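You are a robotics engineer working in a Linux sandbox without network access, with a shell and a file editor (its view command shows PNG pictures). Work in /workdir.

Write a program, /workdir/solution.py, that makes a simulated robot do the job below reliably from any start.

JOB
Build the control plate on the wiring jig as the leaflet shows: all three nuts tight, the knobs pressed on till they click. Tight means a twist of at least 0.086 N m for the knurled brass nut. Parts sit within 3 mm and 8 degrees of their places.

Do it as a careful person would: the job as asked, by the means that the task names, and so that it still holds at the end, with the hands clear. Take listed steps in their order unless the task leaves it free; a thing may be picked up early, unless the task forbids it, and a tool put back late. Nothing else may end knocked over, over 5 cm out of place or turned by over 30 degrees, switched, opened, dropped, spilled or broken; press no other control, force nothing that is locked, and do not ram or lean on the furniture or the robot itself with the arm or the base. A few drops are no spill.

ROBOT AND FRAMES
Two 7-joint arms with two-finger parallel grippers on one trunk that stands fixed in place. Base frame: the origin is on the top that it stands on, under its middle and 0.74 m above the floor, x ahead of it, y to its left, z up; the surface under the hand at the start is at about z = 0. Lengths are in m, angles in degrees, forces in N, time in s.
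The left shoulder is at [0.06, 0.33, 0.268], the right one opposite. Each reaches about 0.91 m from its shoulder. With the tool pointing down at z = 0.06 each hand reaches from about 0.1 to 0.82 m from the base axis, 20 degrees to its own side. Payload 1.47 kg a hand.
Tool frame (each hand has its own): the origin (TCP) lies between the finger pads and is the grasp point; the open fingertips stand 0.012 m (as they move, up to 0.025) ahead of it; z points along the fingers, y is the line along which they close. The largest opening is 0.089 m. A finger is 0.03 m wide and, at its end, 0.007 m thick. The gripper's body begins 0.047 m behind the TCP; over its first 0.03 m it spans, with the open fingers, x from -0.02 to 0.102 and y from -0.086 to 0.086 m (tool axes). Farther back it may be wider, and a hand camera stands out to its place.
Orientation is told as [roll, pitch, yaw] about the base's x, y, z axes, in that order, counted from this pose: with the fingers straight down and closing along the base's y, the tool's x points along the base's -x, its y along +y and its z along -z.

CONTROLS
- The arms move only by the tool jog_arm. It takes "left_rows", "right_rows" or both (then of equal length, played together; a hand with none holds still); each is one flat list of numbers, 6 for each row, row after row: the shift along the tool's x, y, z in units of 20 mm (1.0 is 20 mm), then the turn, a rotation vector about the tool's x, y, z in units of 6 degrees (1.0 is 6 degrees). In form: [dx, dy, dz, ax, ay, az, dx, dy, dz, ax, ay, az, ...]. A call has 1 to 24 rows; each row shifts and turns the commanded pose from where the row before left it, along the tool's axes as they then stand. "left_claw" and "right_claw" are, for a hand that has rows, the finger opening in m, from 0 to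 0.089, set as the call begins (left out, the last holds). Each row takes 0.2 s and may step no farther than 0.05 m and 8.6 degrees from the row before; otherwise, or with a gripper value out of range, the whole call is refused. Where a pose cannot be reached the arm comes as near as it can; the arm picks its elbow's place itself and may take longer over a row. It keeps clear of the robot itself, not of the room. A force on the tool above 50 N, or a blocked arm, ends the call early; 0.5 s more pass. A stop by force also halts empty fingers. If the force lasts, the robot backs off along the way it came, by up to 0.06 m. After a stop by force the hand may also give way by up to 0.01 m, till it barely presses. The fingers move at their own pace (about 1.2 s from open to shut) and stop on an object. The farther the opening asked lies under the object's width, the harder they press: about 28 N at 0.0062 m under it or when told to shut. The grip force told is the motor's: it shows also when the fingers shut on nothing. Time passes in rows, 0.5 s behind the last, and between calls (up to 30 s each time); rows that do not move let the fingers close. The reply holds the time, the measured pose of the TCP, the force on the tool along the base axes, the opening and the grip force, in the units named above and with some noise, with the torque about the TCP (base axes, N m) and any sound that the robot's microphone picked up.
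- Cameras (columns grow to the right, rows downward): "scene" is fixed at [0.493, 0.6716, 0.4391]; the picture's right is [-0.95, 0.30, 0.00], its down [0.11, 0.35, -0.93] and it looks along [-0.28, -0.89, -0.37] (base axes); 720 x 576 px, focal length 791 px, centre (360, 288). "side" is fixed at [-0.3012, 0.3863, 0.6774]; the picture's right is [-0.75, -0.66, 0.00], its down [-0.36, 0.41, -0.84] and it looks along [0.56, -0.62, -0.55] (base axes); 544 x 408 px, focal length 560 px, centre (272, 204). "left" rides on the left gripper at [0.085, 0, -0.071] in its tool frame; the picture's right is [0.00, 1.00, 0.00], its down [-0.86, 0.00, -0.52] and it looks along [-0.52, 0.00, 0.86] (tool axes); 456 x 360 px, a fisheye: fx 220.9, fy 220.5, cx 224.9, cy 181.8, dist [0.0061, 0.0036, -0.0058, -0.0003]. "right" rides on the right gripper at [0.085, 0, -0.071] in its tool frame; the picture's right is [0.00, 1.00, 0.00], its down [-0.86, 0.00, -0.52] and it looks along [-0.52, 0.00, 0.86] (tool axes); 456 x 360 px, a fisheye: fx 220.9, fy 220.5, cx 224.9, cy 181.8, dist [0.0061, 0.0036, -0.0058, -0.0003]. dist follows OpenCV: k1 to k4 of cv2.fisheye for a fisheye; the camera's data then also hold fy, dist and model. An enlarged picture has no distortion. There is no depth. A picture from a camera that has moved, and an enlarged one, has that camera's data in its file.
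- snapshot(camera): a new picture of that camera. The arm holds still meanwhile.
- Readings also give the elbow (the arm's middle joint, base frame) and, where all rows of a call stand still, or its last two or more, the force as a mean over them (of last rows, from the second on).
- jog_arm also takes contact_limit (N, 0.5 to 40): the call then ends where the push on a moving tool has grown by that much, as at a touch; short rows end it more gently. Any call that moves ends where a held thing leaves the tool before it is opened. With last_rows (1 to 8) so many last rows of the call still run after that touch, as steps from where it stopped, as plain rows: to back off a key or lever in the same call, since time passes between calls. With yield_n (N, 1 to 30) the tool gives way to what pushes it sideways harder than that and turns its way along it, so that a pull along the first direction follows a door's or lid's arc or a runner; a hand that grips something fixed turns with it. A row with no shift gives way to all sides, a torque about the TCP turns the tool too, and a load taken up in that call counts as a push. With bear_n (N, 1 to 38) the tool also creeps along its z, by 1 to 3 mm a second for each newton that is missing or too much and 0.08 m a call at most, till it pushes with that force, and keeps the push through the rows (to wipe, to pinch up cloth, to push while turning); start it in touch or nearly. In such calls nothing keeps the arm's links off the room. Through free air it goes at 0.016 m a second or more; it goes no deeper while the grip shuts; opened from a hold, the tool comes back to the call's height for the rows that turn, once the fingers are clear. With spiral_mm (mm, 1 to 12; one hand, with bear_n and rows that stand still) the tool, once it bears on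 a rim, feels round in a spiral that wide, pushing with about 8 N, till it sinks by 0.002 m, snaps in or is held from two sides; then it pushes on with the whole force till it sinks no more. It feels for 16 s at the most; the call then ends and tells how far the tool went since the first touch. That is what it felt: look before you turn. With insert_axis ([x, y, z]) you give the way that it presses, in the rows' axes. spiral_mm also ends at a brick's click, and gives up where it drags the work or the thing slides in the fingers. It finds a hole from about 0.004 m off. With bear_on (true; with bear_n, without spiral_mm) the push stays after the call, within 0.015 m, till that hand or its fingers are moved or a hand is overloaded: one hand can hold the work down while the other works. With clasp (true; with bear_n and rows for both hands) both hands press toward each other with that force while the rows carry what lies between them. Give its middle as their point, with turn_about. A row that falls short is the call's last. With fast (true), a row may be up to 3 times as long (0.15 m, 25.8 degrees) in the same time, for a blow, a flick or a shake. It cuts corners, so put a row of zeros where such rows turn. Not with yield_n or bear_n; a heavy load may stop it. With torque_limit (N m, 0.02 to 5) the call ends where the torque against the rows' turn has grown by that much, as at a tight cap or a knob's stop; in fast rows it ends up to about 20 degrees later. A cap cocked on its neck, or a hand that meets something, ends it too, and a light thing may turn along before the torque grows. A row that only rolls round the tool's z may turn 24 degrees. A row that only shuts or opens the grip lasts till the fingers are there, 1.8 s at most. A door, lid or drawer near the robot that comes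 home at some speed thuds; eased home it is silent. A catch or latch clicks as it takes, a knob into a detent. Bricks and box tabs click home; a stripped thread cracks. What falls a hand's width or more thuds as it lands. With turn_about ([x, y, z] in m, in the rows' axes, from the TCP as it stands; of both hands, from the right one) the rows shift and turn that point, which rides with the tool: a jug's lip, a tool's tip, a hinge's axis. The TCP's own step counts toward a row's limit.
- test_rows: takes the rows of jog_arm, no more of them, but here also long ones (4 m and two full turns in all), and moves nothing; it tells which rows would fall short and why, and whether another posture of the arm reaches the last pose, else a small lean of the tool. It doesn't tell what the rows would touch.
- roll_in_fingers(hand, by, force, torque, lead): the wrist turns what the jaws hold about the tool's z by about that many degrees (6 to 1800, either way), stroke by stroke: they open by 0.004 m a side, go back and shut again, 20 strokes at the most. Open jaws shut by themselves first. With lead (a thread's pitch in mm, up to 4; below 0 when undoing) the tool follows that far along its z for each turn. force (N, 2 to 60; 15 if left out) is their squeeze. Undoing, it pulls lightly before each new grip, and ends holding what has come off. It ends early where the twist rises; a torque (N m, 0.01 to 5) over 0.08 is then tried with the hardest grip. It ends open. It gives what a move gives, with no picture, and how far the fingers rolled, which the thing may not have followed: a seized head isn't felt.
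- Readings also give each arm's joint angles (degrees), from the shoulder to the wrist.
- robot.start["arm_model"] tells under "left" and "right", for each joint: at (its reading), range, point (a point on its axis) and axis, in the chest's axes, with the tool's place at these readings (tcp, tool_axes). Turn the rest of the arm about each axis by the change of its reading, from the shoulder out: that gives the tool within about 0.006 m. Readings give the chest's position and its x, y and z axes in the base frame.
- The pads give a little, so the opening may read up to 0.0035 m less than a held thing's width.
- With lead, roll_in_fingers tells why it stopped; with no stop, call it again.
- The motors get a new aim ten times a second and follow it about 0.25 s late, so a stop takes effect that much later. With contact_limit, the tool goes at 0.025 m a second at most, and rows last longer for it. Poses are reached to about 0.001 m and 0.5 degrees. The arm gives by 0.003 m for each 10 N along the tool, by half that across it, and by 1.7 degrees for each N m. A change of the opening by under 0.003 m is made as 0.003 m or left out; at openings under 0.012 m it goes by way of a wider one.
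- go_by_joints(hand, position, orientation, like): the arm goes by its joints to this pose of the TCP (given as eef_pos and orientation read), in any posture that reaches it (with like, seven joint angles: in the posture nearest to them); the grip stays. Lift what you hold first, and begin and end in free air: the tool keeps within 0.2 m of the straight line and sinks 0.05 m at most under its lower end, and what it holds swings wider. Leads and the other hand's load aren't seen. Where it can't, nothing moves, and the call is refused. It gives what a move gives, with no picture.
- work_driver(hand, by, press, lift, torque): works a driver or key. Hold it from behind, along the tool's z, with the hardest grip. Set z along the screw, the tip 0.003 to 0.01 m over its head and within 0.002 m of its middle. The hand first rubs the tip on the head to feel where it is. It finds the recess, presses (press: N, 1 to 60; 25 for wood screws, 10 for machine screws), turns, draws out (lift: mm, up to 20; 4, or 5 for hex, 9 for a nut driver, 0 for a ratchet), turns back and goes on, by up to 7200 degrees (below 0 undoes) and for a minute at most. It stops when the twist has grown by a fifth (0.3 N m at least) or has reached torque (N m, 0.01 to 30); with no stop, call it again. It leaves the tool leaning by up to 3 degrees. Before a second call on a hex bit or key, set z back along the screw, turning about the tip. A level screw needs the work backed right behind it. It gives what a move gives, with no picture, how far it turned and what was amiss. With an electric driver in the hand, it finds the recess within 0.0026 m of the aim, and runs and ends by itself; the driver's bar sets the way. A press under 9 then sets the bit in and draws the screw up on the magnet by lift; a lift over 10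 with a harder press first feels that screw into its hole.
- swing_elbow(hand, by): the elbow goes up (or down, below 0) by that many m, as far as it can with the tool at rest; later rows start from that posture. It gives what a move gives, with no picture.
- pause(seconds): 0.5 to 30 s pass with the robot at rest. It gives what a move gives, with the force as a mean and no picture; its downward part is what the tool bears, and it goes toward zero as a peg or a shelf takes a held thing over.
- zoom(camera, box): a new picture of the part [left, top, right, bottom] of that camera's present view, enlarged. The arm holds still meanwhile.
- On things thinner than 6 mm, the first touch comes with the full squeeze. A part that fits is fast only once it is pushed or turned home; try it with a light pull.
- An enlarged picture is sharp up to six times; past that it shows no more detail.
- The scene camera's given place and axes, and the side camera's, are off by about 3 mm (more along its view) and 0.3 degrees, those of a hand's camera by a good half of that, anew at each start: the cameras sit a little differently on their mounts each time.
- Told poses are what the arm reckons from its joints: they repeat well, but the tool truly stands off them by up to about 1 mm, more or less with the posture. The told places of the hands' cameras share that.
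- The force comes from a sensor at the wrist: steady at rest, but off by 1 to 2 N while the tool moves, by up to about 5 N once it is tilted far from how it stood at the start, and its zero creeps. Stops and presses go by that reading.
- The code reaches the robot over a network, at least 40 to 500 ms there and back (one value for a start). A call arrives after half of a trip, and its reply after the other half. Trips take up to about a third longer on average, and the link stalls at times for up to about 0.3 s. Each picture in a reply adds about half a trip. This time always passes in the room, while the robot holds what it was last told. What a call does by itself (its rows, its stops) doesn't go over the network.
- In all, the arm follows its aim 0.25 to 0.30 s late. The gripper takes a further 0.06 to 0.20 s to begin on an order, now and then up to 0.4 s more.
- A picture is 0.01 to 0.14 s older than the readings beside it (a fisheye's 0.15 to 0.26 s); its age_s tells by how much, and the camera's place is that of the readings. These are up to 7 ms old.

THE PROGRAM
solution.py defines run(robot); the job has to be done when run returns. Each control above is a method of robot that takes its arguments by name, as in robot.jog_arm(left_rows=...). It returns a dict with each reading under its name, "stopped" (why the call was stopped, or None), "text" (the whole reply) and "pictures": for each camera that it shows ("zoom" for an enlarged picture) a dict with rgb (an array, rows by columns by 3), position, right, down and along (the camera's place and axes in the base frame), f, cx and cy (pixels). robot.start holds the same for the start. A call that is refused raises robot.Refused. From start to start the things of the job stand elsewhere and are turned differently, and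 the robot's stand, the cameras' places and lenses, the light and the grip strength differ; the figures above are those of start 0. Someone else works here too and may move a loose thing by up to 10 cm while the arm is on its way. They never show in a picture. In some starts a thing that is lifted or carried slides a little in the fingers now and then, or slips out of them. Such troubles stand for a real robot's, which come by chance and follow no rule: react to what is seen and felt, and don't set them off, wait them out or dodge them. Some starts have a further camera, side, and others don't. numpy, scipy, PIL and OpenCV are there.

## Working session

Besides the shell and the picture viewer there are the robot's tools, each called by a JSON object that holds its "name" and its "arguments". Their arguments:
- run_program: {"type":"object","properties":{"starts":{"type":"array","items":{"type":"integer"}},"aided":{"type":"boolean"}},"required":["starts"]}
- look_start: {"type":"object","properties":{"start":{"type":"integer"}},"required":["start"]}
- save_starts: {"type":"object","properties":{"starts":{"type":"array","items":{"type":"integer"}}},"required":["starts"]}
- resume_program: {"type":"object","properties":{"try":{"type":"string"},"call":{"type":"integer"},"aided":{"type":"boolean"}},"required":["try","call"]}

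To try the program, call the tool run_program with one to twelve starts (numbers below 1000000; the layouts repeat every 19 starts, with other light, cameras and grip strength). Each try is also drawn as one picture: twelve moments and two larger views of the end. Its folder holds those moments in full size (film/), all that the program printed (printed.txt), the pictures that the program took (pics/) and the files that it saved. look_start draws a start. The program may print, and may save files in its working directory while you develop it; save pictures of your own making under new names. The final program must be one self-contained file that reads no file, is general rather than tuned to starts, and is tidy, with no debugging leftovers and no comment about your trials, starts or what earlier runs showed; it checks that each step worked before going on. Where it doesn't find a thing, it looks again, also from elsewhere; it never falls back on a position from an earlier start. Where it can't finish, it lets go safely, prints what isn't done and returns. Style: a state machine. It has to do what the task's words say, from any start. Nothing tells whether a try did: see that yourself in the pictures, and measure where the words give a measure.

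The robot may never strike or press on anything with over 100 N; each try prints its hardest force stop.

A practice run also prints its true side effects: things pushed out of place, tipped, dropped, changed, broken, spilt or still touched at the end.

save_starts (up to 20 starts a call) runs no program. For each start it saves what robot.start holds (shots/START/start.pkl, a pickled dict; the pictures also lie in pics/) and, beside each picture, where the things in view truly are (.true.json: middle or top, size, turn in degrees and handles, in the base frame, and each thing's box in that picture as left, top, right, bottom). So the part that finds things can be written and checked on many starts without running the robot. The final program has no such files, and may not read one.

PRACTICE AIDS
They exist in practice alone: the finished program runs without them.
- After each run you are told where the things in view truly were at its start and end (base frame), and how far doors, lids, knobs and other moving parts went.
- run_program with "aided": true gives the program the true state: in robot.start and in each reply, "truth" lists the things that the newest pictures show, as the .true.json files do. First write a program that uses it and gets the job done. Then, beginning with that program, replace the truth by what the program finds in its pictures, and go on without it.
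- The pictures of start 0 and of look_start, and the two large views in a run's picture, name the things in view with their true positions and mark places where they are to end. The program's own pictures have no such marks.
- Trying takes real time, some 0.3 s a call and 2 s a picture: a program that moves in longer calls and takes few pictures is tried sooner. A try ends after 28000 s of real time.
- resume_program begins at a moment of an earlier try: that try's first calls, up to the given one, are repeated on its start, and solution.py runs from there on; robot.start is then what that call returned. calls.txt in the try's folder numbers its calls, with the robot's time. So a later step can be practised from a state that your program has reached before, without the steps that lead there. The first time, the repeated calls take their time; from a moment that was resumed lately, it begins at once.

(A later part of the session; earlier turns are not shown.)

```bash
cd /workdir; cat src/60_plan.py
```

```text
# ------------------------------------------------------------------ planning grasps and ways

TRAVEL_HEIGHT = 108.0           # of the TCP: what it carries then clears the finished plate
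HOVER = 42.0                    # how far above a grasp the hand takes its last look
LANDING = 22.0                  # from how far above the table a part is put down by feel
STROKE = 288.0                  # how far the wrist turns a nut at a time
FLIP_FROM, FLIP_TO = 60.0, -20.0        # tilts that tip a held part over; it settles the rest by itself
PIN_OPENING = 10.0              # of fingers that press on a part to drag it
AROUND, SLANTS, SHIFTS = range(0, 360, 15), (12, -12, 22, -22, 34, 45), (0, 4, -4, 8, -8, 10, -10, 12, -12)
NO_GRASP = 100.0                # the cost of a part that cannot be taken


@lru_cache
def hand_points(opening):
    """Points on the outside of the fingers, the gripper, its camera and the wrist, in tool axes."""
    tip, points = tip_ahead(opening), []
    for side, up in product((-1, 1), (0, 5, 10, 16, 23, 32, 42)):
        inner, link = opening / 2, np.interp(up, [0, 25, 45], [7, 13, 20])
        points += [[x, side * (inner + y), tip - up] for x in (-15, -10, -5, 0, 5, 10, 15) for y in (0, 7)]
        points += [[x, side * (inner + link), tip - up] for x in (-8, 0, 8)]
    points += product((-27, 0, 27), (-68, -34, 0, 34, 68), (-42,))
    points += product((-38, 0, 38), (-52, 0, 52), (-100, -150))
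    points += product((-60,), (-20, 20), (-82, -128))
    points += product((66, 104), (-18, 18), (-56, -94))
    rings = [ring(radius, z, count=20)[:, :3] for radius, z in ((60, -170), (110, -200), (126, -247), (110, -295))]
    return np.concatenate([np.array(points, float)] + rings)


def clearance(poses, openings, obstacles, load=np.zeros((0, 3))):
    """For each pose, how far the hand and the points of its load stay from the obstacles."""
    openings = np.broadcast_to(np.ceil(openings), len(poses))
    points = np.array([pose.p + np.r_[hand_points(opening), load] @ pose.R.T for pose, opening in zip(poses, openings)])
    return np.min([body.distance(points).min(1) for body in obstacles], axis=0)


@dataclass
class Grasp:
    pose: Pose
    width: float                # of the part between the jaws
    then_tilt: float            # the tilt at which the part is put down again, if it must be
    cost: float
    opening: float = PIN_OPENING
    slide: np.ndarray = None    # the way that the part is dragged, if it is not gripped


def grasp_at(thing, point, width, yaw, tilt, aside, overlap, then_tilt, cost):
    """The grasp that has a point of the part this far aside of the pads' middle and behind their tips."""
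    tip = tip_ahead(width)
    pose = Pose.placing([aside, 0, tip - overlap], point, yaw, tilt)
    lowest_corner = pose.p[2] + tip * pose.R[2, 2] - 15 * abs(pose.R[2, 0])
    return Grasp(pose.shifted(max(0, thing.ground + 1.2 - lowest_corner) * UP), width, then_tilt, cost)


def plate_grasps(plate):
    """Grasps across the plate, unless it stands on its edge."""
    body = plate.body
    roll = abs(body.R[2, 0])
    return [grasp_at(plate, body.point([0, y, PLATE_THICK / 2]), KINDS["plate"].width * np.sqrt(1 - roll ** 2),
                     bearing(body.R[:, 1]) + side, 0, 0, 2.6 + 17 * roll, 0, abs(y) / 25)
            for side, y in product((0, 180), range(-48, 49, 4)) if roll < 0.7]


def stem_grasps(pot):
    """Grasps by the thread: the fingertips come down to an upright pot's face, and keep beside a lying one's."""
    body, kind = pot.body, KINDS["pot"]
    if pot.posture == "upright":
        rise = 13 * np.sin(np.radians(body.lean))
        holds = [(yaw, 0, 0, kind.grip_z - POT_FACE - rise, 0, abs(wrap(yaw - body.yaw - 180)) / 120) for yaw in AROUND]
        holds += [(yaw, tilt, -10 * np.sign(tilt), 1.2 - rise, tilt, 10 + abs(tilt) / 10)
                  for yaw, tilt in product(AROUND, SLANTS)]
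    else:
        top, aside = bearing(body.R[:, 2]), 11.5 - 8 * np.cos(np.radians(body.lean))
        holds = [(top + 180, 0, -aside, 4.9, FLIP_FROM, 0), (top, 0, aside, 4.9, 0, 10)] if body.lean < 120 else []
    return [grasp_at(pot, body.point([0, 0, kind.grip_z]), kind.width, *hold) for hold in holds]


def bulk_grasps(thing):
    """Grasps across a whole part: level pads overlap its middle, tilted ones hold it near their lower corner.

    A part that does not stand upright is best taken so that it can be tipped over.
    """
    top = bearing(thing.body.R[:, 2]) if thing.body.lean % 180 > 5 else 0
    ready = thing.body.lean < 10
    holds = [(top + yaw, 0, shift, 0, 10 * (not ready) + abs(shift) / 4) for yaw, shift in product(AROUND, SHIFTS)]
    holds += [(top + yaw, tilt, 0, tilt, 12 - 2 * ready + abs(tilt) / 10) for yaw, tilt in product(AROUND, SLANTS)]
    if thing.posture == "inverted":
        holds += [(top + yaw, FLIP_FROM, 0, FLIP_TO, 0) for yaw in AROUND]
    if thing.posture == "lying" and (thing.kind != "pot" or thing.body.lean >= 120):
        holds += [(top, FLIP_FROM, 0, FLIP_TO, 0), (top, 50, 0, FLIP_TO, 2.5), (top + 180, 0, -10, FLIP_FROM, 4)]
    overlap, corner = {"pot": (8.0, (8, 5.0)), "knob": (4.5, (8, 3.5)),
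                       "nut": (1.8, (10, 3.0) if thing.posture == "lying" else (12.5, 2.0))}[thing.kind]
    grasps, hull = [], thing.body.hull - thing.middle
    for yaw, tilt, shift, then_tilt, cost in holds:
        across = hull @ level(yaw + 90)
        point = thing.middle + (across.min() + across.max()) / 2 * level(yaw + 90)
        on_pads = (-corner[0] * np.sign(tilt), corner[1]) if tilt else (shift, overlap)
        skew = max(0, np.ptp(across) - KINDS[thing.kind].width)
        grasps.append(grasp_at(thing, point, np.ptp(across), yaw, tilt, *on_pads, then_tilt, cost + skew / 2))
    return grasps


def usable(grasps, arm, bench):
    """Those of the grasps that the arm may reach and that have not been tried before."""
    return [grasp for grasp in grasps if arm.may_reach(grasp.pose) and not any(
        abs(wrap(grasp.pose.yaw - bad.yaw, 180)) < 25 and apart(grasp.pose.p, bad.p) < 6 for bad in bench.spoilt)]


def awkwardness(pose, arm):
    winding = arm.winding(pose)
    return max(0, abs(winding - 180) - 110) / 40 + abs(winding - arm.winding(arm.pose)) / 400


def grasps_for(thing, arm, bench, obstacles):
    """The grasps that keep the hand clear of the obstacles, the best first."""
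    if thing.kind != "pot":
        grasps = plate_grasps(thing) if thing.kind == "plate" else bulk_grasps(thing)
    elif thing.body.lean < 10:
        grasps = [grasp for grasp in stem_grasps(thing)
                  if grasp.pose.tilt or 25 < winding_at_jig(bench, grasp.pose.yaw - thing.body.yaw) < 335]
    else:
        grasps = stem_grasps(thing) + bulk_grasps(thing)
    grasps, clear = usable(grasps, arm, bench), []
    for play, penalty in ((10, 0), (5, 2)) if grasps else ():
        gaps = clearance([grasp.pose for grasp in grasps], [grasp.width + play for grasp in grasps], obstacles)
        clear += [replace(grasp, opening=grasp.width + play,
                          cost=grasp.cost + penalty + awkwardness(grasp.pose, arm) + 1.5 * max(0, 5 - gap))
                  for grasp, gap in zip(grasps, gaps) if gap > 0.7]
    return sorted(clear, key=lambda grasp: grasp.cost)


def grasp_cost(thing, arm, bench, obstacles):
    return min((grasp.cost for grasp in grasps_for(thing, arm, bench, obstacles)), default=NO_GRASP)


def pins_on(thing):
    """Poses with the fingertips on top of a part; a lying one is best nested between them."""
    hull, top = thing.body.hull, bearing(thing.body.R[:, 2])
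    for yaw, aside in product(range(0, 360, 30), (0, 9, -9)):
        middle = thing.middle + aside * level(top + yaw)
        under = (hull - middle) @ turn("z", top + yaw)
        under = hull[(abs(under[:, 0]) < 16) & (abs(abs(under[:, 1]) - 9) < 4.5)]
        pose = Pose(at_height(middle, under[:, 2].max(initial=middle[2]) + TIP), top + yaw)
        yield Grasp(pose, 0, 0, abs(aside) / 3 + abs(wrap(yaw, 180)) / 30 * (thing.posture == "lying"))


def drags_for(thing, arm, bench):
    """Ways to slide a part to where it can be gripped, the shortest first; a short one may push the plate's rest along."""
    obstacles, pins = bench.obstacles(thing), usable(pins_on(thing), arm, bench)
    core = thing.middle + 0.9 * (thing.body.hull - thing.middle) + UP
    for length in (10, 18, 30, 50, 80, 120) if pins else ():
        drags = []
        for slide in (length * level(bench.jig.yaw + angle) for angle in np.arange(0, 360, 22.5)):
            track = np.linspace(0, 1, 2 + length // 10)[:, None] * slide
            inside = [(body.distance(core + track[:, None]) == 0).sum(1) for body in obstacles]
            hit = [body for body, counts in zip(obstacles, inside) if counts.max() > counts[0]]
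            under = at_height(thing.middle + slide, thing.floor - 2)
            falls = all(body.distance(under) > 0 for body in bench.fixtures() + [TABLE])
            if falls or any(body is not bench.rest or length > 20 for body in hit):
                continue
            then = Thing(thing.kind, comes_to_rest(thing.kind, thing.body.shifted(slide), thing.floor), thing.floor)
            cost = grasp_cost(then, arm, bench, [body.shifted(slide) if hit and body is bench.rest else body
                                                 for body in obstacles])
            for pin in pins if cost < NO_GRASP else ():
                if clearance([pin.pose.shifted(shift) for shift in track], PIN_OPENING, obstacles).min() > 1.5:
                    drags.append(replace(pin, cost=pin.cost + cost + awkwardness(pin.pose, arm), slide=slide))
        yield from sorted(drags, key=lambda drag: drag.cost)


def winding_at_jig(bench, yaw_on_pot):
    """The left wrist's winding when a pot, held at this yaw from its lugs, is over the jig."""
    return (bench.jig.yaw + yaw_on_pot - bearing(bench.jig.p - SHOULDER["left"])) % 360


def rolling_yaw(bench):
    """The yaw from which the left wrist has room for a whole stroke on a nut."""
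    return bearing(bench.jig.p - SHOULDER["left"]) + 180 + STROKE / 2


def hub_pose(arm, height, winding):
    """A pose over the middle of the table, from which the arm gets anywhere."""
    heading = -55 if arm.name == "left" else 42
    return Pose(at_height(arm.shoulder + 400 * level(heading), height), heading + np.clip(winding, 20, 340))


def beside(arm):
    return Pose(at_height(arm.shoulder + [300, 0, 0], 420), 90)


def park(arm):
    """Folds the arm upward over its own shoulder, out of the other one's way."""
    arm.move(beside(arm))
    arm.call("swing_elbow", hand=arm.name, by=0.3)
    arm.move(Pose(at_height(arm.shoulder + [70, 0, 0], 560), 90))


def survey_poses(from_elsewhere):
    """The middles of the table's patches, each with a pose from which the left camera sees it."""
    shift = np.array([15, -45, -30]) * from_elsewhere
    strips = [(70, 205, 18), (270, 270, 12), (470, 345, 5)]       # the patch's x, the camera's x, the tilt
    for y in (190, -10, -210, -410):
        for x, eye_x, tilt in strips:
            eye = np.array([eye_x, np.clip(y, -110 if x > 400 else -150, 130), 400]) + shift
            yield np.array([x, y, 0.0]), Pose.placing(CAMERA_PLACE, eye, 0, tilt)
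        strips.reverse()


def routes(arm, here, goal, lowest):
    """Ways over everything, each from above the one pose to above the other; the plainest first."""
    for height, detour in product((lowest, TRAVEL_HEIGHT + 70), (None, "turned", "upright")):
        ends = [pose.at_height(max(pose.p[2], height)) for pose in (here, goal)]
        hubs = [hub_pose(arm, pose.p[2], arm.winding(pose)) for pose in ends if detour]
        if detour == "turned":      # to and from the hub, the hand stays turned as it is at the ends
            hubs = [replace(hub_pose(arm, hub.p[2], arm.winding(hub) + wrap(pose.yaw - hub.yaw)), tilt=min(pose.tilt, 25))
                    for hub, pose in zip(hubs, ends)]
        yield [ends[0], *hubs, ends[1]]


def find_way(arm, bench, goal, *then, lowest=TRAVEL_HEIGHT):
    """Poses that lead over everything to the goal, from where the arm can go on as given; or None."""
    here, obstacles = arm.pose, bench.obstacles()
    if abs(arm.winding(goal) - arm.winding(here)) < 20:
        if then and apart(here.p, goal.p) < 40:
            return [goal] if arm.reaches(goal, *then) else None
        if apart(here.p, goal.p) < 15 and abs(here.tilt - goal.tilt) < 2:
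            return [goal]
    for way in routes(arm, here, goal, lowest):
        steps = [step for step in arm.path(way, 40, 20) if step.p[2] >= min(way[0].p[2], way[-1].p[2])]
        margin = min(10.0, 0.9 * clearance([way[0], way[-1]], 30, obstacles).min())
        if clearance(steps, 30, obstacles).min() > margin and arm.reaches(*way, goal, *then):
            return way + [goal]
    return None


def hugging(arm, bench, way, held, margin):
    """The same way with the held part kept low, so that it has not far to fall if it slips."""
    if len(way) == 1:
        return way
    steps = [step for step in arm.path(way[:-1], 15) if step.p[2] > min(way[0].p[2], way[-2].p[2]) - 0.1]
    obstacles, sinks, clear = bench.obstacles() + [TABLE], np.zeros(len(steps)), np.ones(len(steps), bool)
    for sink in range(6, 100, 6):
        clear &= clearance([step.shifted(-sink * UP) for step in steps], arm.opening, obstacles, held.hull) > margin
        sinks[clear] = sink
        if not clear.any():
            break
    low = [step.shifted(-sink * UP) for step, sink in zip(steps, minimum_filter1d(sinks, 3))] + way[-1:]
    return low if arm.reaches(*low[::len(low) // 8 + 1], low[-1]) else way


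def choose_grasp(thing, arm, bench):
    """The best grasp, or else drag, that the arm can reach, and the way to just above it; or two Nones."""
    failed = []
    for grasp in chain(grasps_for(thing, arm, bench, bench.obstacles(thing)), drags_for(thing, arm, bench)):
        pose = grasp.pose
        if not any(pose.tilt == other.tilt and abs(wrap(pose.yaw - other.yaw)) < 40 for other in failed):
            end = pose if grasp.slide is None else pose.shifted(grasp.slide)
            way = find_way(arm, bench, pose.shifted(HOVER * UP), pose, end, end.at_height(TRAVEL_HEIGHT))
            if way is not None:
                return grasp, way
            failed.append(pose)
    return None, None


def placings(thing, held, tilt, arm, bench):
    """Poses that put a held part on a free place, each with the part as it then comes to rest.

    A steeply tilted hand had better not point away from the shoulder, where the wrist may flip.
    """
    kind = KINDS[thing.kind]
    places = [(spot, range(0, 360, 30)) for spot in bench.free_spots(min(np.hypot(*kind.extent[:2]) + 12, 40))[:8]]
    if thing.kind == "plate":
        places.append((bench.rest.p, [bench.rest.yaw + 90, bench.rest.yaw + 270]))
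    elif thing.floor == 0 and apart(thing.middle, arm.p) < 40:
        places.insert(0, (at_height(thing.middle, 0), [arm.pose.yaw]))
    for spot, yaws in places:
        for yaw in sorted(yaws, key=lambda yaw: abs(abs(arm.winding(Pose(spot, yaw)) - 180) - 70 * (tilt > 30))):
            pose = Pose.placing(held.point([0, 0, kind.middle]), spot, yaw, tilt)
            body = Body(held.shape, pose.p + pose.R @ held.p, pose.R @ held.R)
            pose = pose.shifted((spot[2] - body.hull[:, 2].min()) * UP)
            free = spot[2] or min(bench.room_at(body.hull).min(), clearance([pose], arm.opening + 9, bench.obstacles())[0]) > 6
            if free and arm.may_reach(pose):
                yield pose, Thing(thing.kind, comes_to_rest(thing.kind, body, spot[2]), spot[2])


def choose_place(thing, held, tilt, arm, left, bench):
    """The way to just above a place where the left hand can take the held part well, and that place's height."""
    def way_to(pose):
        return find_way(arm, bench, pose.shifted(LANDING * UP), pose, pose.at_height(TRAVEL_HEIGHT))

    second_best = []
    for pose, then in placings(thing, held, tilt, arm, bench):
        cost = grasp_cost(then, left, bench, bench.obstacles())
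        way = way_to(pose) if cost < 2 else None
        if way is not None:
            return way, then.floor
        if cost >= 2:
            second_best.append((cost, pose, then.floor))
    for _, pose, floor in sorted(second_best, key=lambda option: option[0]):
        way = way_to(pose)
        if way is not None:
            return way, floor
    raise Trouble(f"there is no place to put the {thing.kind}")
```

```bash
cd /workdir; cat src/70_job.py
```

```text
# ------------------------------------------------------------------ the job

TIGHT = 0.13                    # N m; the job asks for 0.086 at least
PATIENCE = 30                   # how many troubles are put up with; a blocked arm counts for several


class Job:
    """The state machine: each state is a method that returns the next one, or None at the end."""

    def __init__(self, robot):
        readings = dict(robot.start)
        self.robot = robot
        self.left, self.right = Arm(robot, "left", readings), Arm(robot, "right", readings)
        self.arm, self.bench = self.left, Bench()       # the other arm is parked
        self.thing = self.grasp = self.held = self.slot = self.last_survey = None
        self.tight, self.clicked = set(), set()
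        self.surveys = self.troubles = 0
        self.calibrated = self.straight = self.shaken = False

    def run(self, state):
        while state is not None:
            try:
                log(f"--- {state.__name__} t={self.left.readings['clock']:.0f} {self.arm.read('joint angles').round().astype(int)[[2, 4, 5]]}") #D
                if state.__name__ in ("choose", "recover"): snap.save(globals(), self, state.__name__) #D
                state = state()
            except (Trouble, self.robot.Refused) as trouble:
                print(f"Trouble in {state.__name__}: {trouble}")
                log(f"TROUBLE in {state.__name__}: {trouble}") #D
                self.troubles += 8 if "blocked" in str(trouble) else 1
                state = self.recover if self.troubles < PATIENCE else self.give_up if state != self.give_up else None
        print("Not done: " + "; ".join(self.missing()) if self.missing() else "The control plate is built.")

    def missing(self):
        fitted = self.bench.fitted
        counts = (("pots not in the jig", 3 - len(fitted["pot"])), ("plate not on the pots", 1 - len(fitted["plate"])),
                  ("nuts not tight", 3 - len(self.tight)), ("knobs not clicked", 3 - len(self.clicked)))
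        return [f"{count} {what}" for what, count in counts if count]

    # Helpers that the states share.

    def go(self, goal, opening=None, lowest=TRAVEL_HEIGHT):
        """Takes the working hand over everything to the goal."""
        way = find_way(self.arm, self.bench, goal, lowest=lowest)
        if way is None:
            raise Trouble(f"the {self.arm.name} hand has no way to {goal.p.round()}")
        if self.held is not None:
            way = hugging(self.arm, self.bench, way, self.held, 9)
            drop_test(self, way) #D
        self.arm.move(*way, opening=opening)

    def withdraw(self):
        """Takes the empty hand high over the table, from however tight a corner, and gives the arm its plain posture."""
        arm = self.arm
        hub = hub_pose(arm, 380, arm.winding(arm.pose))
        arm.strive(*find_way(arm, self.bench, hub) or [arm.pose.at_height(max(arm.p[2], 160)), hub])
        if arm.p[2] > 150:
            arm.take_plain_posture(hub_pose(arm, 380, 90))

    def change_arms(self):
        self.withdraw()
        park(self.arm)
        self.arm = self.right if self.arm is self.left else self.left
        self.arm.move(beside(self.arm), opening=0)
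        self.withdraw()

    def over_slot(self, height, yaw):
        self.go(Pose(at_height(self.bench.pocket(self.slot, 0), height), yaw), lowest=height)

    def check_hold(self):
        """Skewed jaws may turn a part square as they shut, so its width is known only within limits."""
        widths = (self.grasp.width, KINDS[self.thing.kind].width)
        if not (self.arm.squeezing and min(widths) - 4 < self.arm.opening < max(widths) + 3):
            raise Trouble(f"the fingers do not hold the {self.thing.kind}: they are {self.arm.opening:.1f} mm apart")

    def pick_up(self, height):
        """Shuts the fingers on the part, which draws it to their middle, and lifts it slowly."""
        arm, thing, grasp = self.arm, self.thing, self.grasp
        arm.grip(max(min(grasp.width, KINDS[thing.kind].width) - 10, 0))
        log(f"width {arm.opening:.1f}") #D
        self.check_hold()
        self.held = arm.in_hand(thing.body)
        self.held.p[1] = (thing.body.p - grasp.pose.p) @ grasp.pose.R[:, 1]
        arm.move(arm.pose.shifted(height * UP), step=3)

    def let_go(self):
        """Opens the fingers a little and lifts them off the part."""
        self.held = None
        self.arm.grip(self.arm.opening + 9)
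        self.arm.rise(20)

    def see_held(self, also):
        """Looks how the part sits in the fingers; the picture takes in these points as well.

        Returns the picture and the part, or None for a part that has slid too far to be fitted as it is.
        """
        arm, kind = self.arm, KINDS[self.thing.kind]
        picture = arm.look(np.r_[arm.in_room(self.held).point(corners(*kind.extent)), also])
        self.check_hold()
        expected = arm.in_room(self.held)
        body, score = find_in_hand(picture, expected, kind)
        log(f"held {arm.in_hand(body).p} moved {(body.p - expected.p) @ arm.R} lean {body.lean:.1f} yaw {body.yaw:.1f} s{score:.2f}") #D
        show(picture, "held", body) #D
        if score < 0.4:
            return picture, None
        self.held = arm.in_hand(body)
        leeway = 1 + 0.4 * min(self.thing.regrips, 3)
        slid = kind.shape is not PLATE and abs((body.p - expected.p) @ arm.R[:, 0]) > 1.8 * leeway
        unsure = kind.shape is POT and score < 0.62 / leeway
        return picture, None if slid or unsure or body.lean > min(3.5 * leeway, 5 if kind.shape is PLATE else 8) else body

    def lower(self, pose, start, end, seat, force, spiral):
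        """Lowers the held part along the pose's upright line, from one height of its bottom to another.

        Where it is held up above the height of its seat, it feels around for the hole.  Returns the height reached.
        """
        arm = self.arm
        arm.settle(pose.shifted((start - (pose.p + pose.R @ self.held.p)[2]) * UP))
        touched = arm.feel((end - start) * UP)
        log(f"  lowered to {arm.in_room(self.held).p[2]:.1f} touch {touched} off {(arm.p - pose.p)[:2]}") #D
        if touched and arm.in_room(self.held).p[2] > seat:
            arm.bear(force, spiral_mm=spiral)
            log(f"  spiral to {arm.in_room(self.held).p[2]:.1f} off {(arm.p - pose.p)[:2]} {arm.readings['stopped']}") #D
        return arm.in_room(self.held).p[2]

    def centre(self, kind, slot):
        """Shuts the fingers on a fitted pot or the plate right at its place, which slides it there."""
        arm, width = self.arm, KINDS[kind].width
        tips = PLATE_DOWN + (1.5 if kind == "pot" else -1.5)
        pose = Pose(at_height(self.bench.jig.point([0.2, PITCH * slot, 0]), tips + tip_ahead(width)), self.bench.jig.yaw - 90)
        self.go(pose.at_height(TRAVEL_HEIGHT))
        arm.move(pose.shifted(26 * UP), opening=width + 16)
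        arm.feel(-18 * UP)
        arm.settle(pose.shifted(8 * UP))
        if not arm.feel(-8 * UP):
            arm.grip(width - 3)
            arm.settle(pose)
            arm.grip(width + 9)
        arm.rise(25)

    def seated(self, kind, slot):
        """Looks from above whether a part of this kind sits at its place, and notes that down."""
        arm, bench = self.arm, self.bench
        yaw = bench.jig.yaw - 90 if kind == "plate" else arm.pose.yaw
        self.go(Pose(at_height(bench.pocket(slot, 0), TRAVEL_HEIGHT), yaw))
        if arm.opening < KINDS[kind].width + 7:
            arm.grip(KINDS[kind].width + 10)
        picture = arm.look(bench.place(kind, slot).point(1.15 * corners(*KINDS[kind].extent)))
        body = bench.find_seated(kind, slot, picture)
        if body is not None:
            bench.fitted[kind][slot] = body
        elif kind != "plate" or not bench.fitted["nut"]:
            bench.fitted[kind].pop(slot, None)
        return body is not None

    def true_up(self, kind, slot):
        """Sees to it that a pot, or the plate with its pots, has not crept toward the pockets' slots."""
        bench = self.bench
        for attempt in range(4):
            if not self.seated(kind, slot):
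                raise Trouble(f"the {kind} is not at its place")
            body, place = bench.fitted[kind][slot], bench.place(kind, slot)
            ends = (-PITCH, PITCH) if kind == "plate" else (0,)
            if attempt == 3 or max(apart(body.point([0, y, 0]), place.point([0, y, 0])) for y in ends) < 1.1 + 0.3 * attempt:
                return
            self.centre(kind, slot)

    # The states.

    def prepare(self):
        park(self.right)
        return self.survey

    def survey(self):
        """Photographs the table patch by patch; every other time, from other places."""
        if self.arm is not self.left:
            self.change_arms()
        if self.surveys == PATIENCE:
            return self.give_up
        if self.bench.jig is not None:
            self.withdraw()
        arm, tiles = self.arm, []
        self.surveys += 1
        for middle, pose in survey_poses(self.surveys % 2 == 0):
            arm.move(pose, opening=0)
            tiles.append((middle, arm.look(middle + corners(TILE, TILE, 0, 20))))
        self.last_survey = Survey(tiles)
        return self.take_stock if self.calibrated else self.calibrate

    def calibrate(self):
        """Finds the jig and, by looking at it from all sides, how the left camera sits on its mount."""
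        arm, pictures = self.arm, []
        jig, score = self.last_survey.flat_shape(JIG, JIG_TOP, range(160, 201, 2))
        if score < 0.55:
            raise Trouble("the jig is not in sight")
        self.bench.jig, self.bench.wall = jig, self.last_survey.wall()
        heading = bearing(jig.p - arm.shoulder)
        for winding, height in ((55, 200), (55, 85), (145, 85), (235, 85), (325, 85), (145, 200)):
            arm.move(Pose(at_height(jig.p, height), heading + winding), opening=89)
            pictures.append(arm.look(jig.point(corners(30, 70 if height < 100 else 105, 0, 0))))
        jig = fit_mount(pictures, jig)
        log(f"jig {jig.p} {jig.yaw:.1f} s{score:.2f}", [round(picture.support(jig), 2) for picture in pictures], arm.mount[:3], np.degrees(arm.mount[3:])) #D
        if np.median([picture.support(jig) for picture in pictures]) < 0.45:
            arm.mount = np.zeros(6)
            raise Trouble("the pictures of the jig do not agree")
        self.bench.jig, self.calibrated = jig, True
        return self.take_stock

    def take_stock(self):
        self.bench.take_in(self.last_survey)
        self.shaken = False
        log_bench(self.bench) #D
        if self.surveys > 1: truth(self, self.bench.due() or "none") #D
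        return self.choose

    def choose(self):
        """Takes up the next step in the leaflet's order."""
        bench = self.bench
        kind = bench.due()
        unfinished = [(self.tighten, slot) for slot in bench.fitted["nut"] if slot not in self.tight]
        unfinished += [(self.press, slot) for slot in bench.fitted["knob"] if slot not in self.clicked]
        if self.arm is not self.left:
            self.change_arms()
        if self.arm.contorted:
            self.withdraw()
        if unfinished:
            state, self.slot = unfinished[0]
            return state
        if kind in ("plate", "knob", None) and not self.straight and not bench.on_jig():
            return self.straighten
        if kind is None:
            return self.retire
        self.slot = next(slot for slot in SLOTS if slot not in bench.fitted[kind])
        parts = bench.candidates(kind)
        if not parts:
            raise Trouble(f"no {kind} is in sight")
        self.thing = min(parts, key=lambda part: apart(part.middle, bench.jig.p) / 40
                         + grasp_cost(part, self.left, bench, bench.obstacles(part)))
        return self.approach

    def approach(self):
        """Brings a hand over the part, and looks again till the planned grasp holds good."""
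        bench = self.bench
        for attempt in range(4):
            self.grasp, way = choose_grasp(self.thing, self.arm, bench)
            if way is None and self.arm is self.left and self.thing.kind != "plate":
                self.change_arms()
                self.grasp, way = choose_grasp(self.thing, self.arm, bench)
            if way is None:
                bench.spoilt.clear()
                raise Trouble(f"there is no way to take the {self.thing.kind} at {self.thing.middle.round()}")
            log(f"grasp {self.arm.name} {self.thing.kind} {self.grasp.pose.p} yaw {self.grasp.pose.yaw:.0f} tilt {self.grasp.pose.tilt} open {self.grasp.opening} cost {self.grasp.cost:.1f} slide {self.grasp.slide}") #D
            turned = Rotation.from_matrix(self.arm.R.T @ way[-1].R).magnitude()
            if attempt and np.linalg.norm(self.arm.p - way[-1].p) < 15 and turned < 0.3:
                break
            bench.spoilt.append(self.grasp.pose)        # unless the hand gets there
            self.arm.move(*way, opening=self.grasp.opening)
            bench.spoilt.pop()
            truth(self, self.thing.kind, self.thing.middle) #D
            if not bench.look_again(self.thing, self.arm):
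                bench.sought.append(self.thing)
                raise Trouble(f"the {self.thing.kind} is not at {self.thing.middle.round()}")
        return self.take if self.grasp.slide is None else self.drag

    def take(self):
        """Feels down to the grasp, shuts the fingers and lifts the part.

        The fingertips come to rest on a pot's face, and on the ground where they must get as low as they can.
        """
        arm, thing, pose = self.arm, self.thing, self.grasp.pose
        straight = pose.tilt == 0 and thing.body.lean < 10
        lands = straight and thing.kind == "pot" or thing.kind == "plate" and thing.floor != REST_TOP
        lands |= thing.kind == "nut" and thing.posture != "lying" and pose.tilt != 0
        self.bench.spoilt.append(pose)
        arm.move(pose.shifted(HOVER * UP), opening=self.grasp.opening)
        arm.feel(-(HOVER - 6) * UP, step=4)
        if arm.p[2] < pose.p[2] + 8:
            arm.settle(pose.shifted(6 * UP), within=0.5)
            arm.feel(-(6 + 3 * lands) * UP)
        log(f"at grasp off {arm.p - pose.p}") #D
        if arm.p[2] > pose.p[2] + (2.2 if thing.body.lean < 10 else 4.0):
            raise Trouble(f"the fingers met something {arm.p[2] - pose.p[2]:.0f} mm above the grasp")
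        self.bench.loose.remove(thing)
        self.pick_up(12)
        ready = arm is self.left and straight and thing.kind == self.bench.due()
        ready &= self.straight or thing.kind != "plate"
        return getattr(self, f"fit_{thing.kind}") if ready else self.set_down

    def drag(self):
        """Slides a part that the fingers cannot get around, by pressing on it with their tips."""
        arm, pose = self.arm, self.grasp.pose
        self.bench.spoilt.append(pose)
        arm.move(pose.shifted(HOVER * UP), opening=PIN_OPENING)
        if not arm.feel(-(HOVER + 4) * UP):
            raise Trouble(f"the fingertips missed the {self.thing.kind}")
        log(f"pinned off {arm.p - pose.p}") #D
        arm.jog(arm.shifts(-2 * UP, 1) + [STILL])
        log(f"pressing {arm.read('force')}") #D
        arm.feel(self.grasp.slide, limit=15, step=5)
        log(f"dragged {arm.p - pose.p} {arm.read('force')}") #D
        return self.recover

    def set_down(self):
        """Puts the held part on a free place, from where the left hand can take it well."""
        arm, thing = self.arm, self.thing
        way, floor = choose_place(thing, self.held, self.grasp.then_tilt, arm, self.left, self.bench)
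        arm.move(*hugging(arm, self.bench, way, self.held, 16))
        touched = arm.feel(-(LANDING + 15) * UP, limit=2.5)
        thing.body, thing.floor = comes_to_rest(thing.kind, arm.in_room(self.held), floor), floor
        log(f"set down at {arm.in_room(self.held).p} lean {arm.in_room(self.held).lean:.0f} touch {touched}") #D
        thing.regrips, thing.score, thing.eye = thing.regrips + 1, 0.5, None
        self.bench.loose.append(thing)
        self.let_go()
        self.thing = None
        return self.recover if self.shaken or thing.regrips > 5 else self.choose

    def fit_pot(self):
        arm, bench = self.arm, self.bench
        pocket = bench.pocket(self.slot, JIG_TOP)
        self.over_slot(94, arm.pose.yaw + bench.jig.yaw - arm.in_room(self.held).yaw)
        picture, pot = self.see_held(pocket + corners(24, 24, 0, 0))
        if pot is None:
            return self.set_down
        jig = fit([picture], bench.jig, [1, 1, 0, 0, 0, 0.2], others=[pot] + bench.built())
        pose = Pose.placing(self.held.p, pocket + jig.p - bench.jig.p, arm.pose.yaw + wrap(jig.yaw - pot.yaw))
        if self.lower(pose, JIG_TOP + 3, POCKET_FLOOR - 4, seat=POCKET_FLOOR + 2.5, force=8, spiral=3) > POCKET_FLOOR + 3:
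            raise Trouble("the pot does not go into its pocket")
        self.let_go()
        self.true_up("pot", self.slot)
        return self.choose

    def fit_plate(self):
        arm, bench = self.arm, self.bench
        self.over_slot(84, bench.jig.yaw - 90)
        _, plate = self.see_held(bench.jig.point(corners(20, 60, 0, 0)))
        if plate is None:
            return self.set_down
        stems = np.array([bench.fitted["pot"][slot].point([0, 0, BUSHING_TOP]) for slot in (-1, 0, 1)])
        yaw = arm.pose.yaw + wrap(bearing(stems[2] - stems[0]) - 90 - plate.yaw, 180)
        pose = Pose.placing(self.held.p, stems.mean(0), yaw)
        if (self.lower(pose, 52, 40, seat=43, force=4, spiral=3) > 43
                or self.lower(pose, 40, PLATE_DOWN - 4, seat=PLATE_DOWN + 2.5, force=4, spiral=2) > PLATE_DOWN + 3):
            raise Trouble("the plate does not go down over the pots")
        self.let_go()
        self.true_up("plate", 0)
        return self.choose

    def fit_nut(self):
        """Once the nut is over the shaft it may catch on the thread, so it is never lifted from there."""
        arm, bench = self.arm, self.bench
        self.over_slot(86, bench.jig.yaw - 90)
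        picture, nut = self.see_held(bench.pocket(self.slot, 0) + corners(12, 12, 28, 48))
        if nut is None:
            return self.set_down
        stem = bench.find_stem(STEM, self.slot, picture, [nut])
        pose = Pose.placing(self.held.p, stem.p, arm.pose.yaw)
        arm.settle(pose.shifted((51 - stem.p[2]) * UP))
        if arm.feel(-10 * UP):
            raise Trouble("the nut does not pass over the shaft")
        bench.fitted["nut"][self.slot] = Body(NUT, at_height(stem.p, NUT_LANDED))
        self.lower(pose, 41, NUT_LANDED - 4, seat=NUT_LANDED + 1.2, force=4, spiral=2)
        self.let_go()
        return self.choose

    def tighten(self):
        """Turns a nut down its thread, stroke by stroke, till the twist has risen twice over."""
        arm, bench, width, stops = self.arm, self.bench, KINDS["nut"].width, 0
        pose = Pose(bench.pocket(self.slot, NUT_DOWN + 2 + TIP), rolling_yaw(bench))
        self.over_slot(TRAVEL_HEIGHT, pose.yaw)
        if not self.seated("nut", self.slot):
            raise Trouble("the nut is not on its stem")
        arm.move(pose.shifted(18 * UP), opening=width + 11)
        if arm.feel(-15 * UP):
            raise Trouble("the fingers do not pass around the nut")
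        arm.settle(pose)
        for _ in range(17):
            arm.grip(width - 10)
            log(f"   grip {arm.opening:.1f} F {arm.read('force')} T {1000 * arm.read('ft_torque')} off {arm.p - pose.p}") #D
            if abs(arm.opening - width) > 3:
                raise Trouble("the fingers do not hold the nut")
            stroke, step = (48, 3) if stops else (STROKE, 24)
            stops = stops + 1 if arm.twist(stroke, step, torque_limit=TIGHT) else 0
            arm.grip(width + 11)
            if stops == 2:
                break
            arm.twist(arm.pose.yaw - pose.yaw, 24)
            if np.linalg.norm(arm.p - pose.p) > 1.2:
                arm.settle(pose)
        arm.rise(20)
        if not (self.seated("nut", self.slot) and bench.fitted["nut"][self.slot].p[2] < NUT_DOWN + 2.2):
            raise Trouble("the nut did not go down its thread")
        if stops < 2:
            return self.take_off
        self.tight.add(self.slot)
        self.straight = False
        return self.choose

    def take_off(self):
        """A nut that spins freely at the bottom of its stem is upside down: it has to come off and be turned over."""
        arm = self.arm
        self.thing = Thing("nut", upside_down(self.bench.fitted["nut"].pop(self.slot)), NUT_DOWN)
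        self.grasp = Grasp(Pose(self.bench.pocket(self.slot, NUT_DOWN + 1.5 + TIP), arm.pose.yaw), KINDS["nut"].width, 0, 0)
        arm.settle(self.grasp.pose.shifted(12 * UP))
        arm.feel(-12 * UP)
        self.pick_up(30)
        return self.set_down

    def straighten(self):
        """Sets the pots right before the plate goes on, and the plate before and after the knobs."""
        kind = "plate" if self.bench.fitted["plate"] else "pot"
        for slot in list(self.bench.fitted[kind]):
            self.true_up(kind, slot)
        self.straight = True
        return self.choose

    def fit_knob(self):
        arm, bench = self.arm, self.bench
        self.over_slot(96, bench.jig.yaw - 90)
        picture, knob = self.see_held(bench.pocket(self.slot, 0) + corners(12, 12, 28, 48))
        if knob is None:
            return self.set_down
        stem = bench.find_stem(STEM_WITH_NUT, self.slot, picture, [knob])
        arm.heard.clear()
        if self.lower(Pose.placing(self.held.p, stem.p, arm.pose.yaw), 51, KNOB_DOWN - 3, seat=42, force=5, spiral=2.5) > 43.5:
            raise Trouble("the knob does not go onto the shaft")
        self.let_go()
        if not self.seated("knob", self.slot):
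            raise Trouble("the knob is not on the shaft")
        return self.choose

    def press(self):
        """Presses the knob with the shut fingertips, harder and harder, till it clicks."""
        arm, knob = self.arm, self.bench.fitted["knob"][self.slot]
        pose = Pose(at_height(knob.p, KNOB_LANDED + KNOB_HEIGHT + tip_ahead(0)), self.bench.jig.yaw - 90)

        def snapped():
            return any("snap" in sound for sound in arm.heard)

        self.go(pose.shifted(20 * UP), opening=0)
        arm.settle(pose.shifted(6 * UP), within=0.6)
        if not arm.feel(-11 * UP):
            self.bench.fitted["knob"].pop(self.slot)
            raise Trouble("the fingertips missed the knob")
        was_down = arm.p[2] < pose.p[2] - 0.8 * (KNOB_LANDED - KNOB_DOWN)
        log(f"knob top {arm.p[2] - tip_ahead(0):.1f} {arm.heard}") #D
        arm.push([*range(8, 40, 4), 40, 40, 40], snapped)
        arm.rise(22)
        if not (self.seated("knob", self.slot) and (snapped() or was_down)):
            raise Trouble("the knob did not click")
        arm.heard.clear()
        self.clicked.add(self.slot)
        self.straight = len(self.clicked) < 3
        return self.choose

    def retire(self):
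        self.go(hub_pose(self.arm, 250, 120))

    def recover(self):
        """Gets the hand free, sees whether the part has reached its place anyhow, and looks at the table anew."""
        arm = self.arm
        arm.resync()
        self.shaken, self.straight = True, False
        if self.thing is not None and self.thing.kind == "nut" and self.slot in self.bench.fitted["nut"]:
            self.held = None
        if self.held is not None and arm.squeezing:
            arm.rise(max(0, 85 - arm.p[2]))
            return self.set_down
        self.held = None
        if arm.squeezing:
            arm.grip(arm.opening + 8)
        arm.rise(max(0, TRAVEL_HEIGHT - arm.p[2]))
        if self.calibrated:
            if arm is not self.left:
                self.change_arms()
            elif arm.contorted or find_way(arm, self.bench, Pose(self.bench.pocket(0, TRAVEL_HEIGHT), arm.pose.yaw)) is None:
                self.withdraw()
            for kind, slot in self.bench.doubtful():
                self.seated(kind, slot)
        return self.survey

    def give_up(self):
        """Lays down what the hand holds, right where it is, and lifts the hand clear."""
        arm = self.arm
        arm.resync()
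        if arm.squeezing:
            if self.held is not None:
                arm.feel(-arm.p[2] * UP)
            arm.grip(arm.opening + 9)
        arm.rise(100)


def run(robot):
    job = Job(robot)
    job.run(job.prepare)
```

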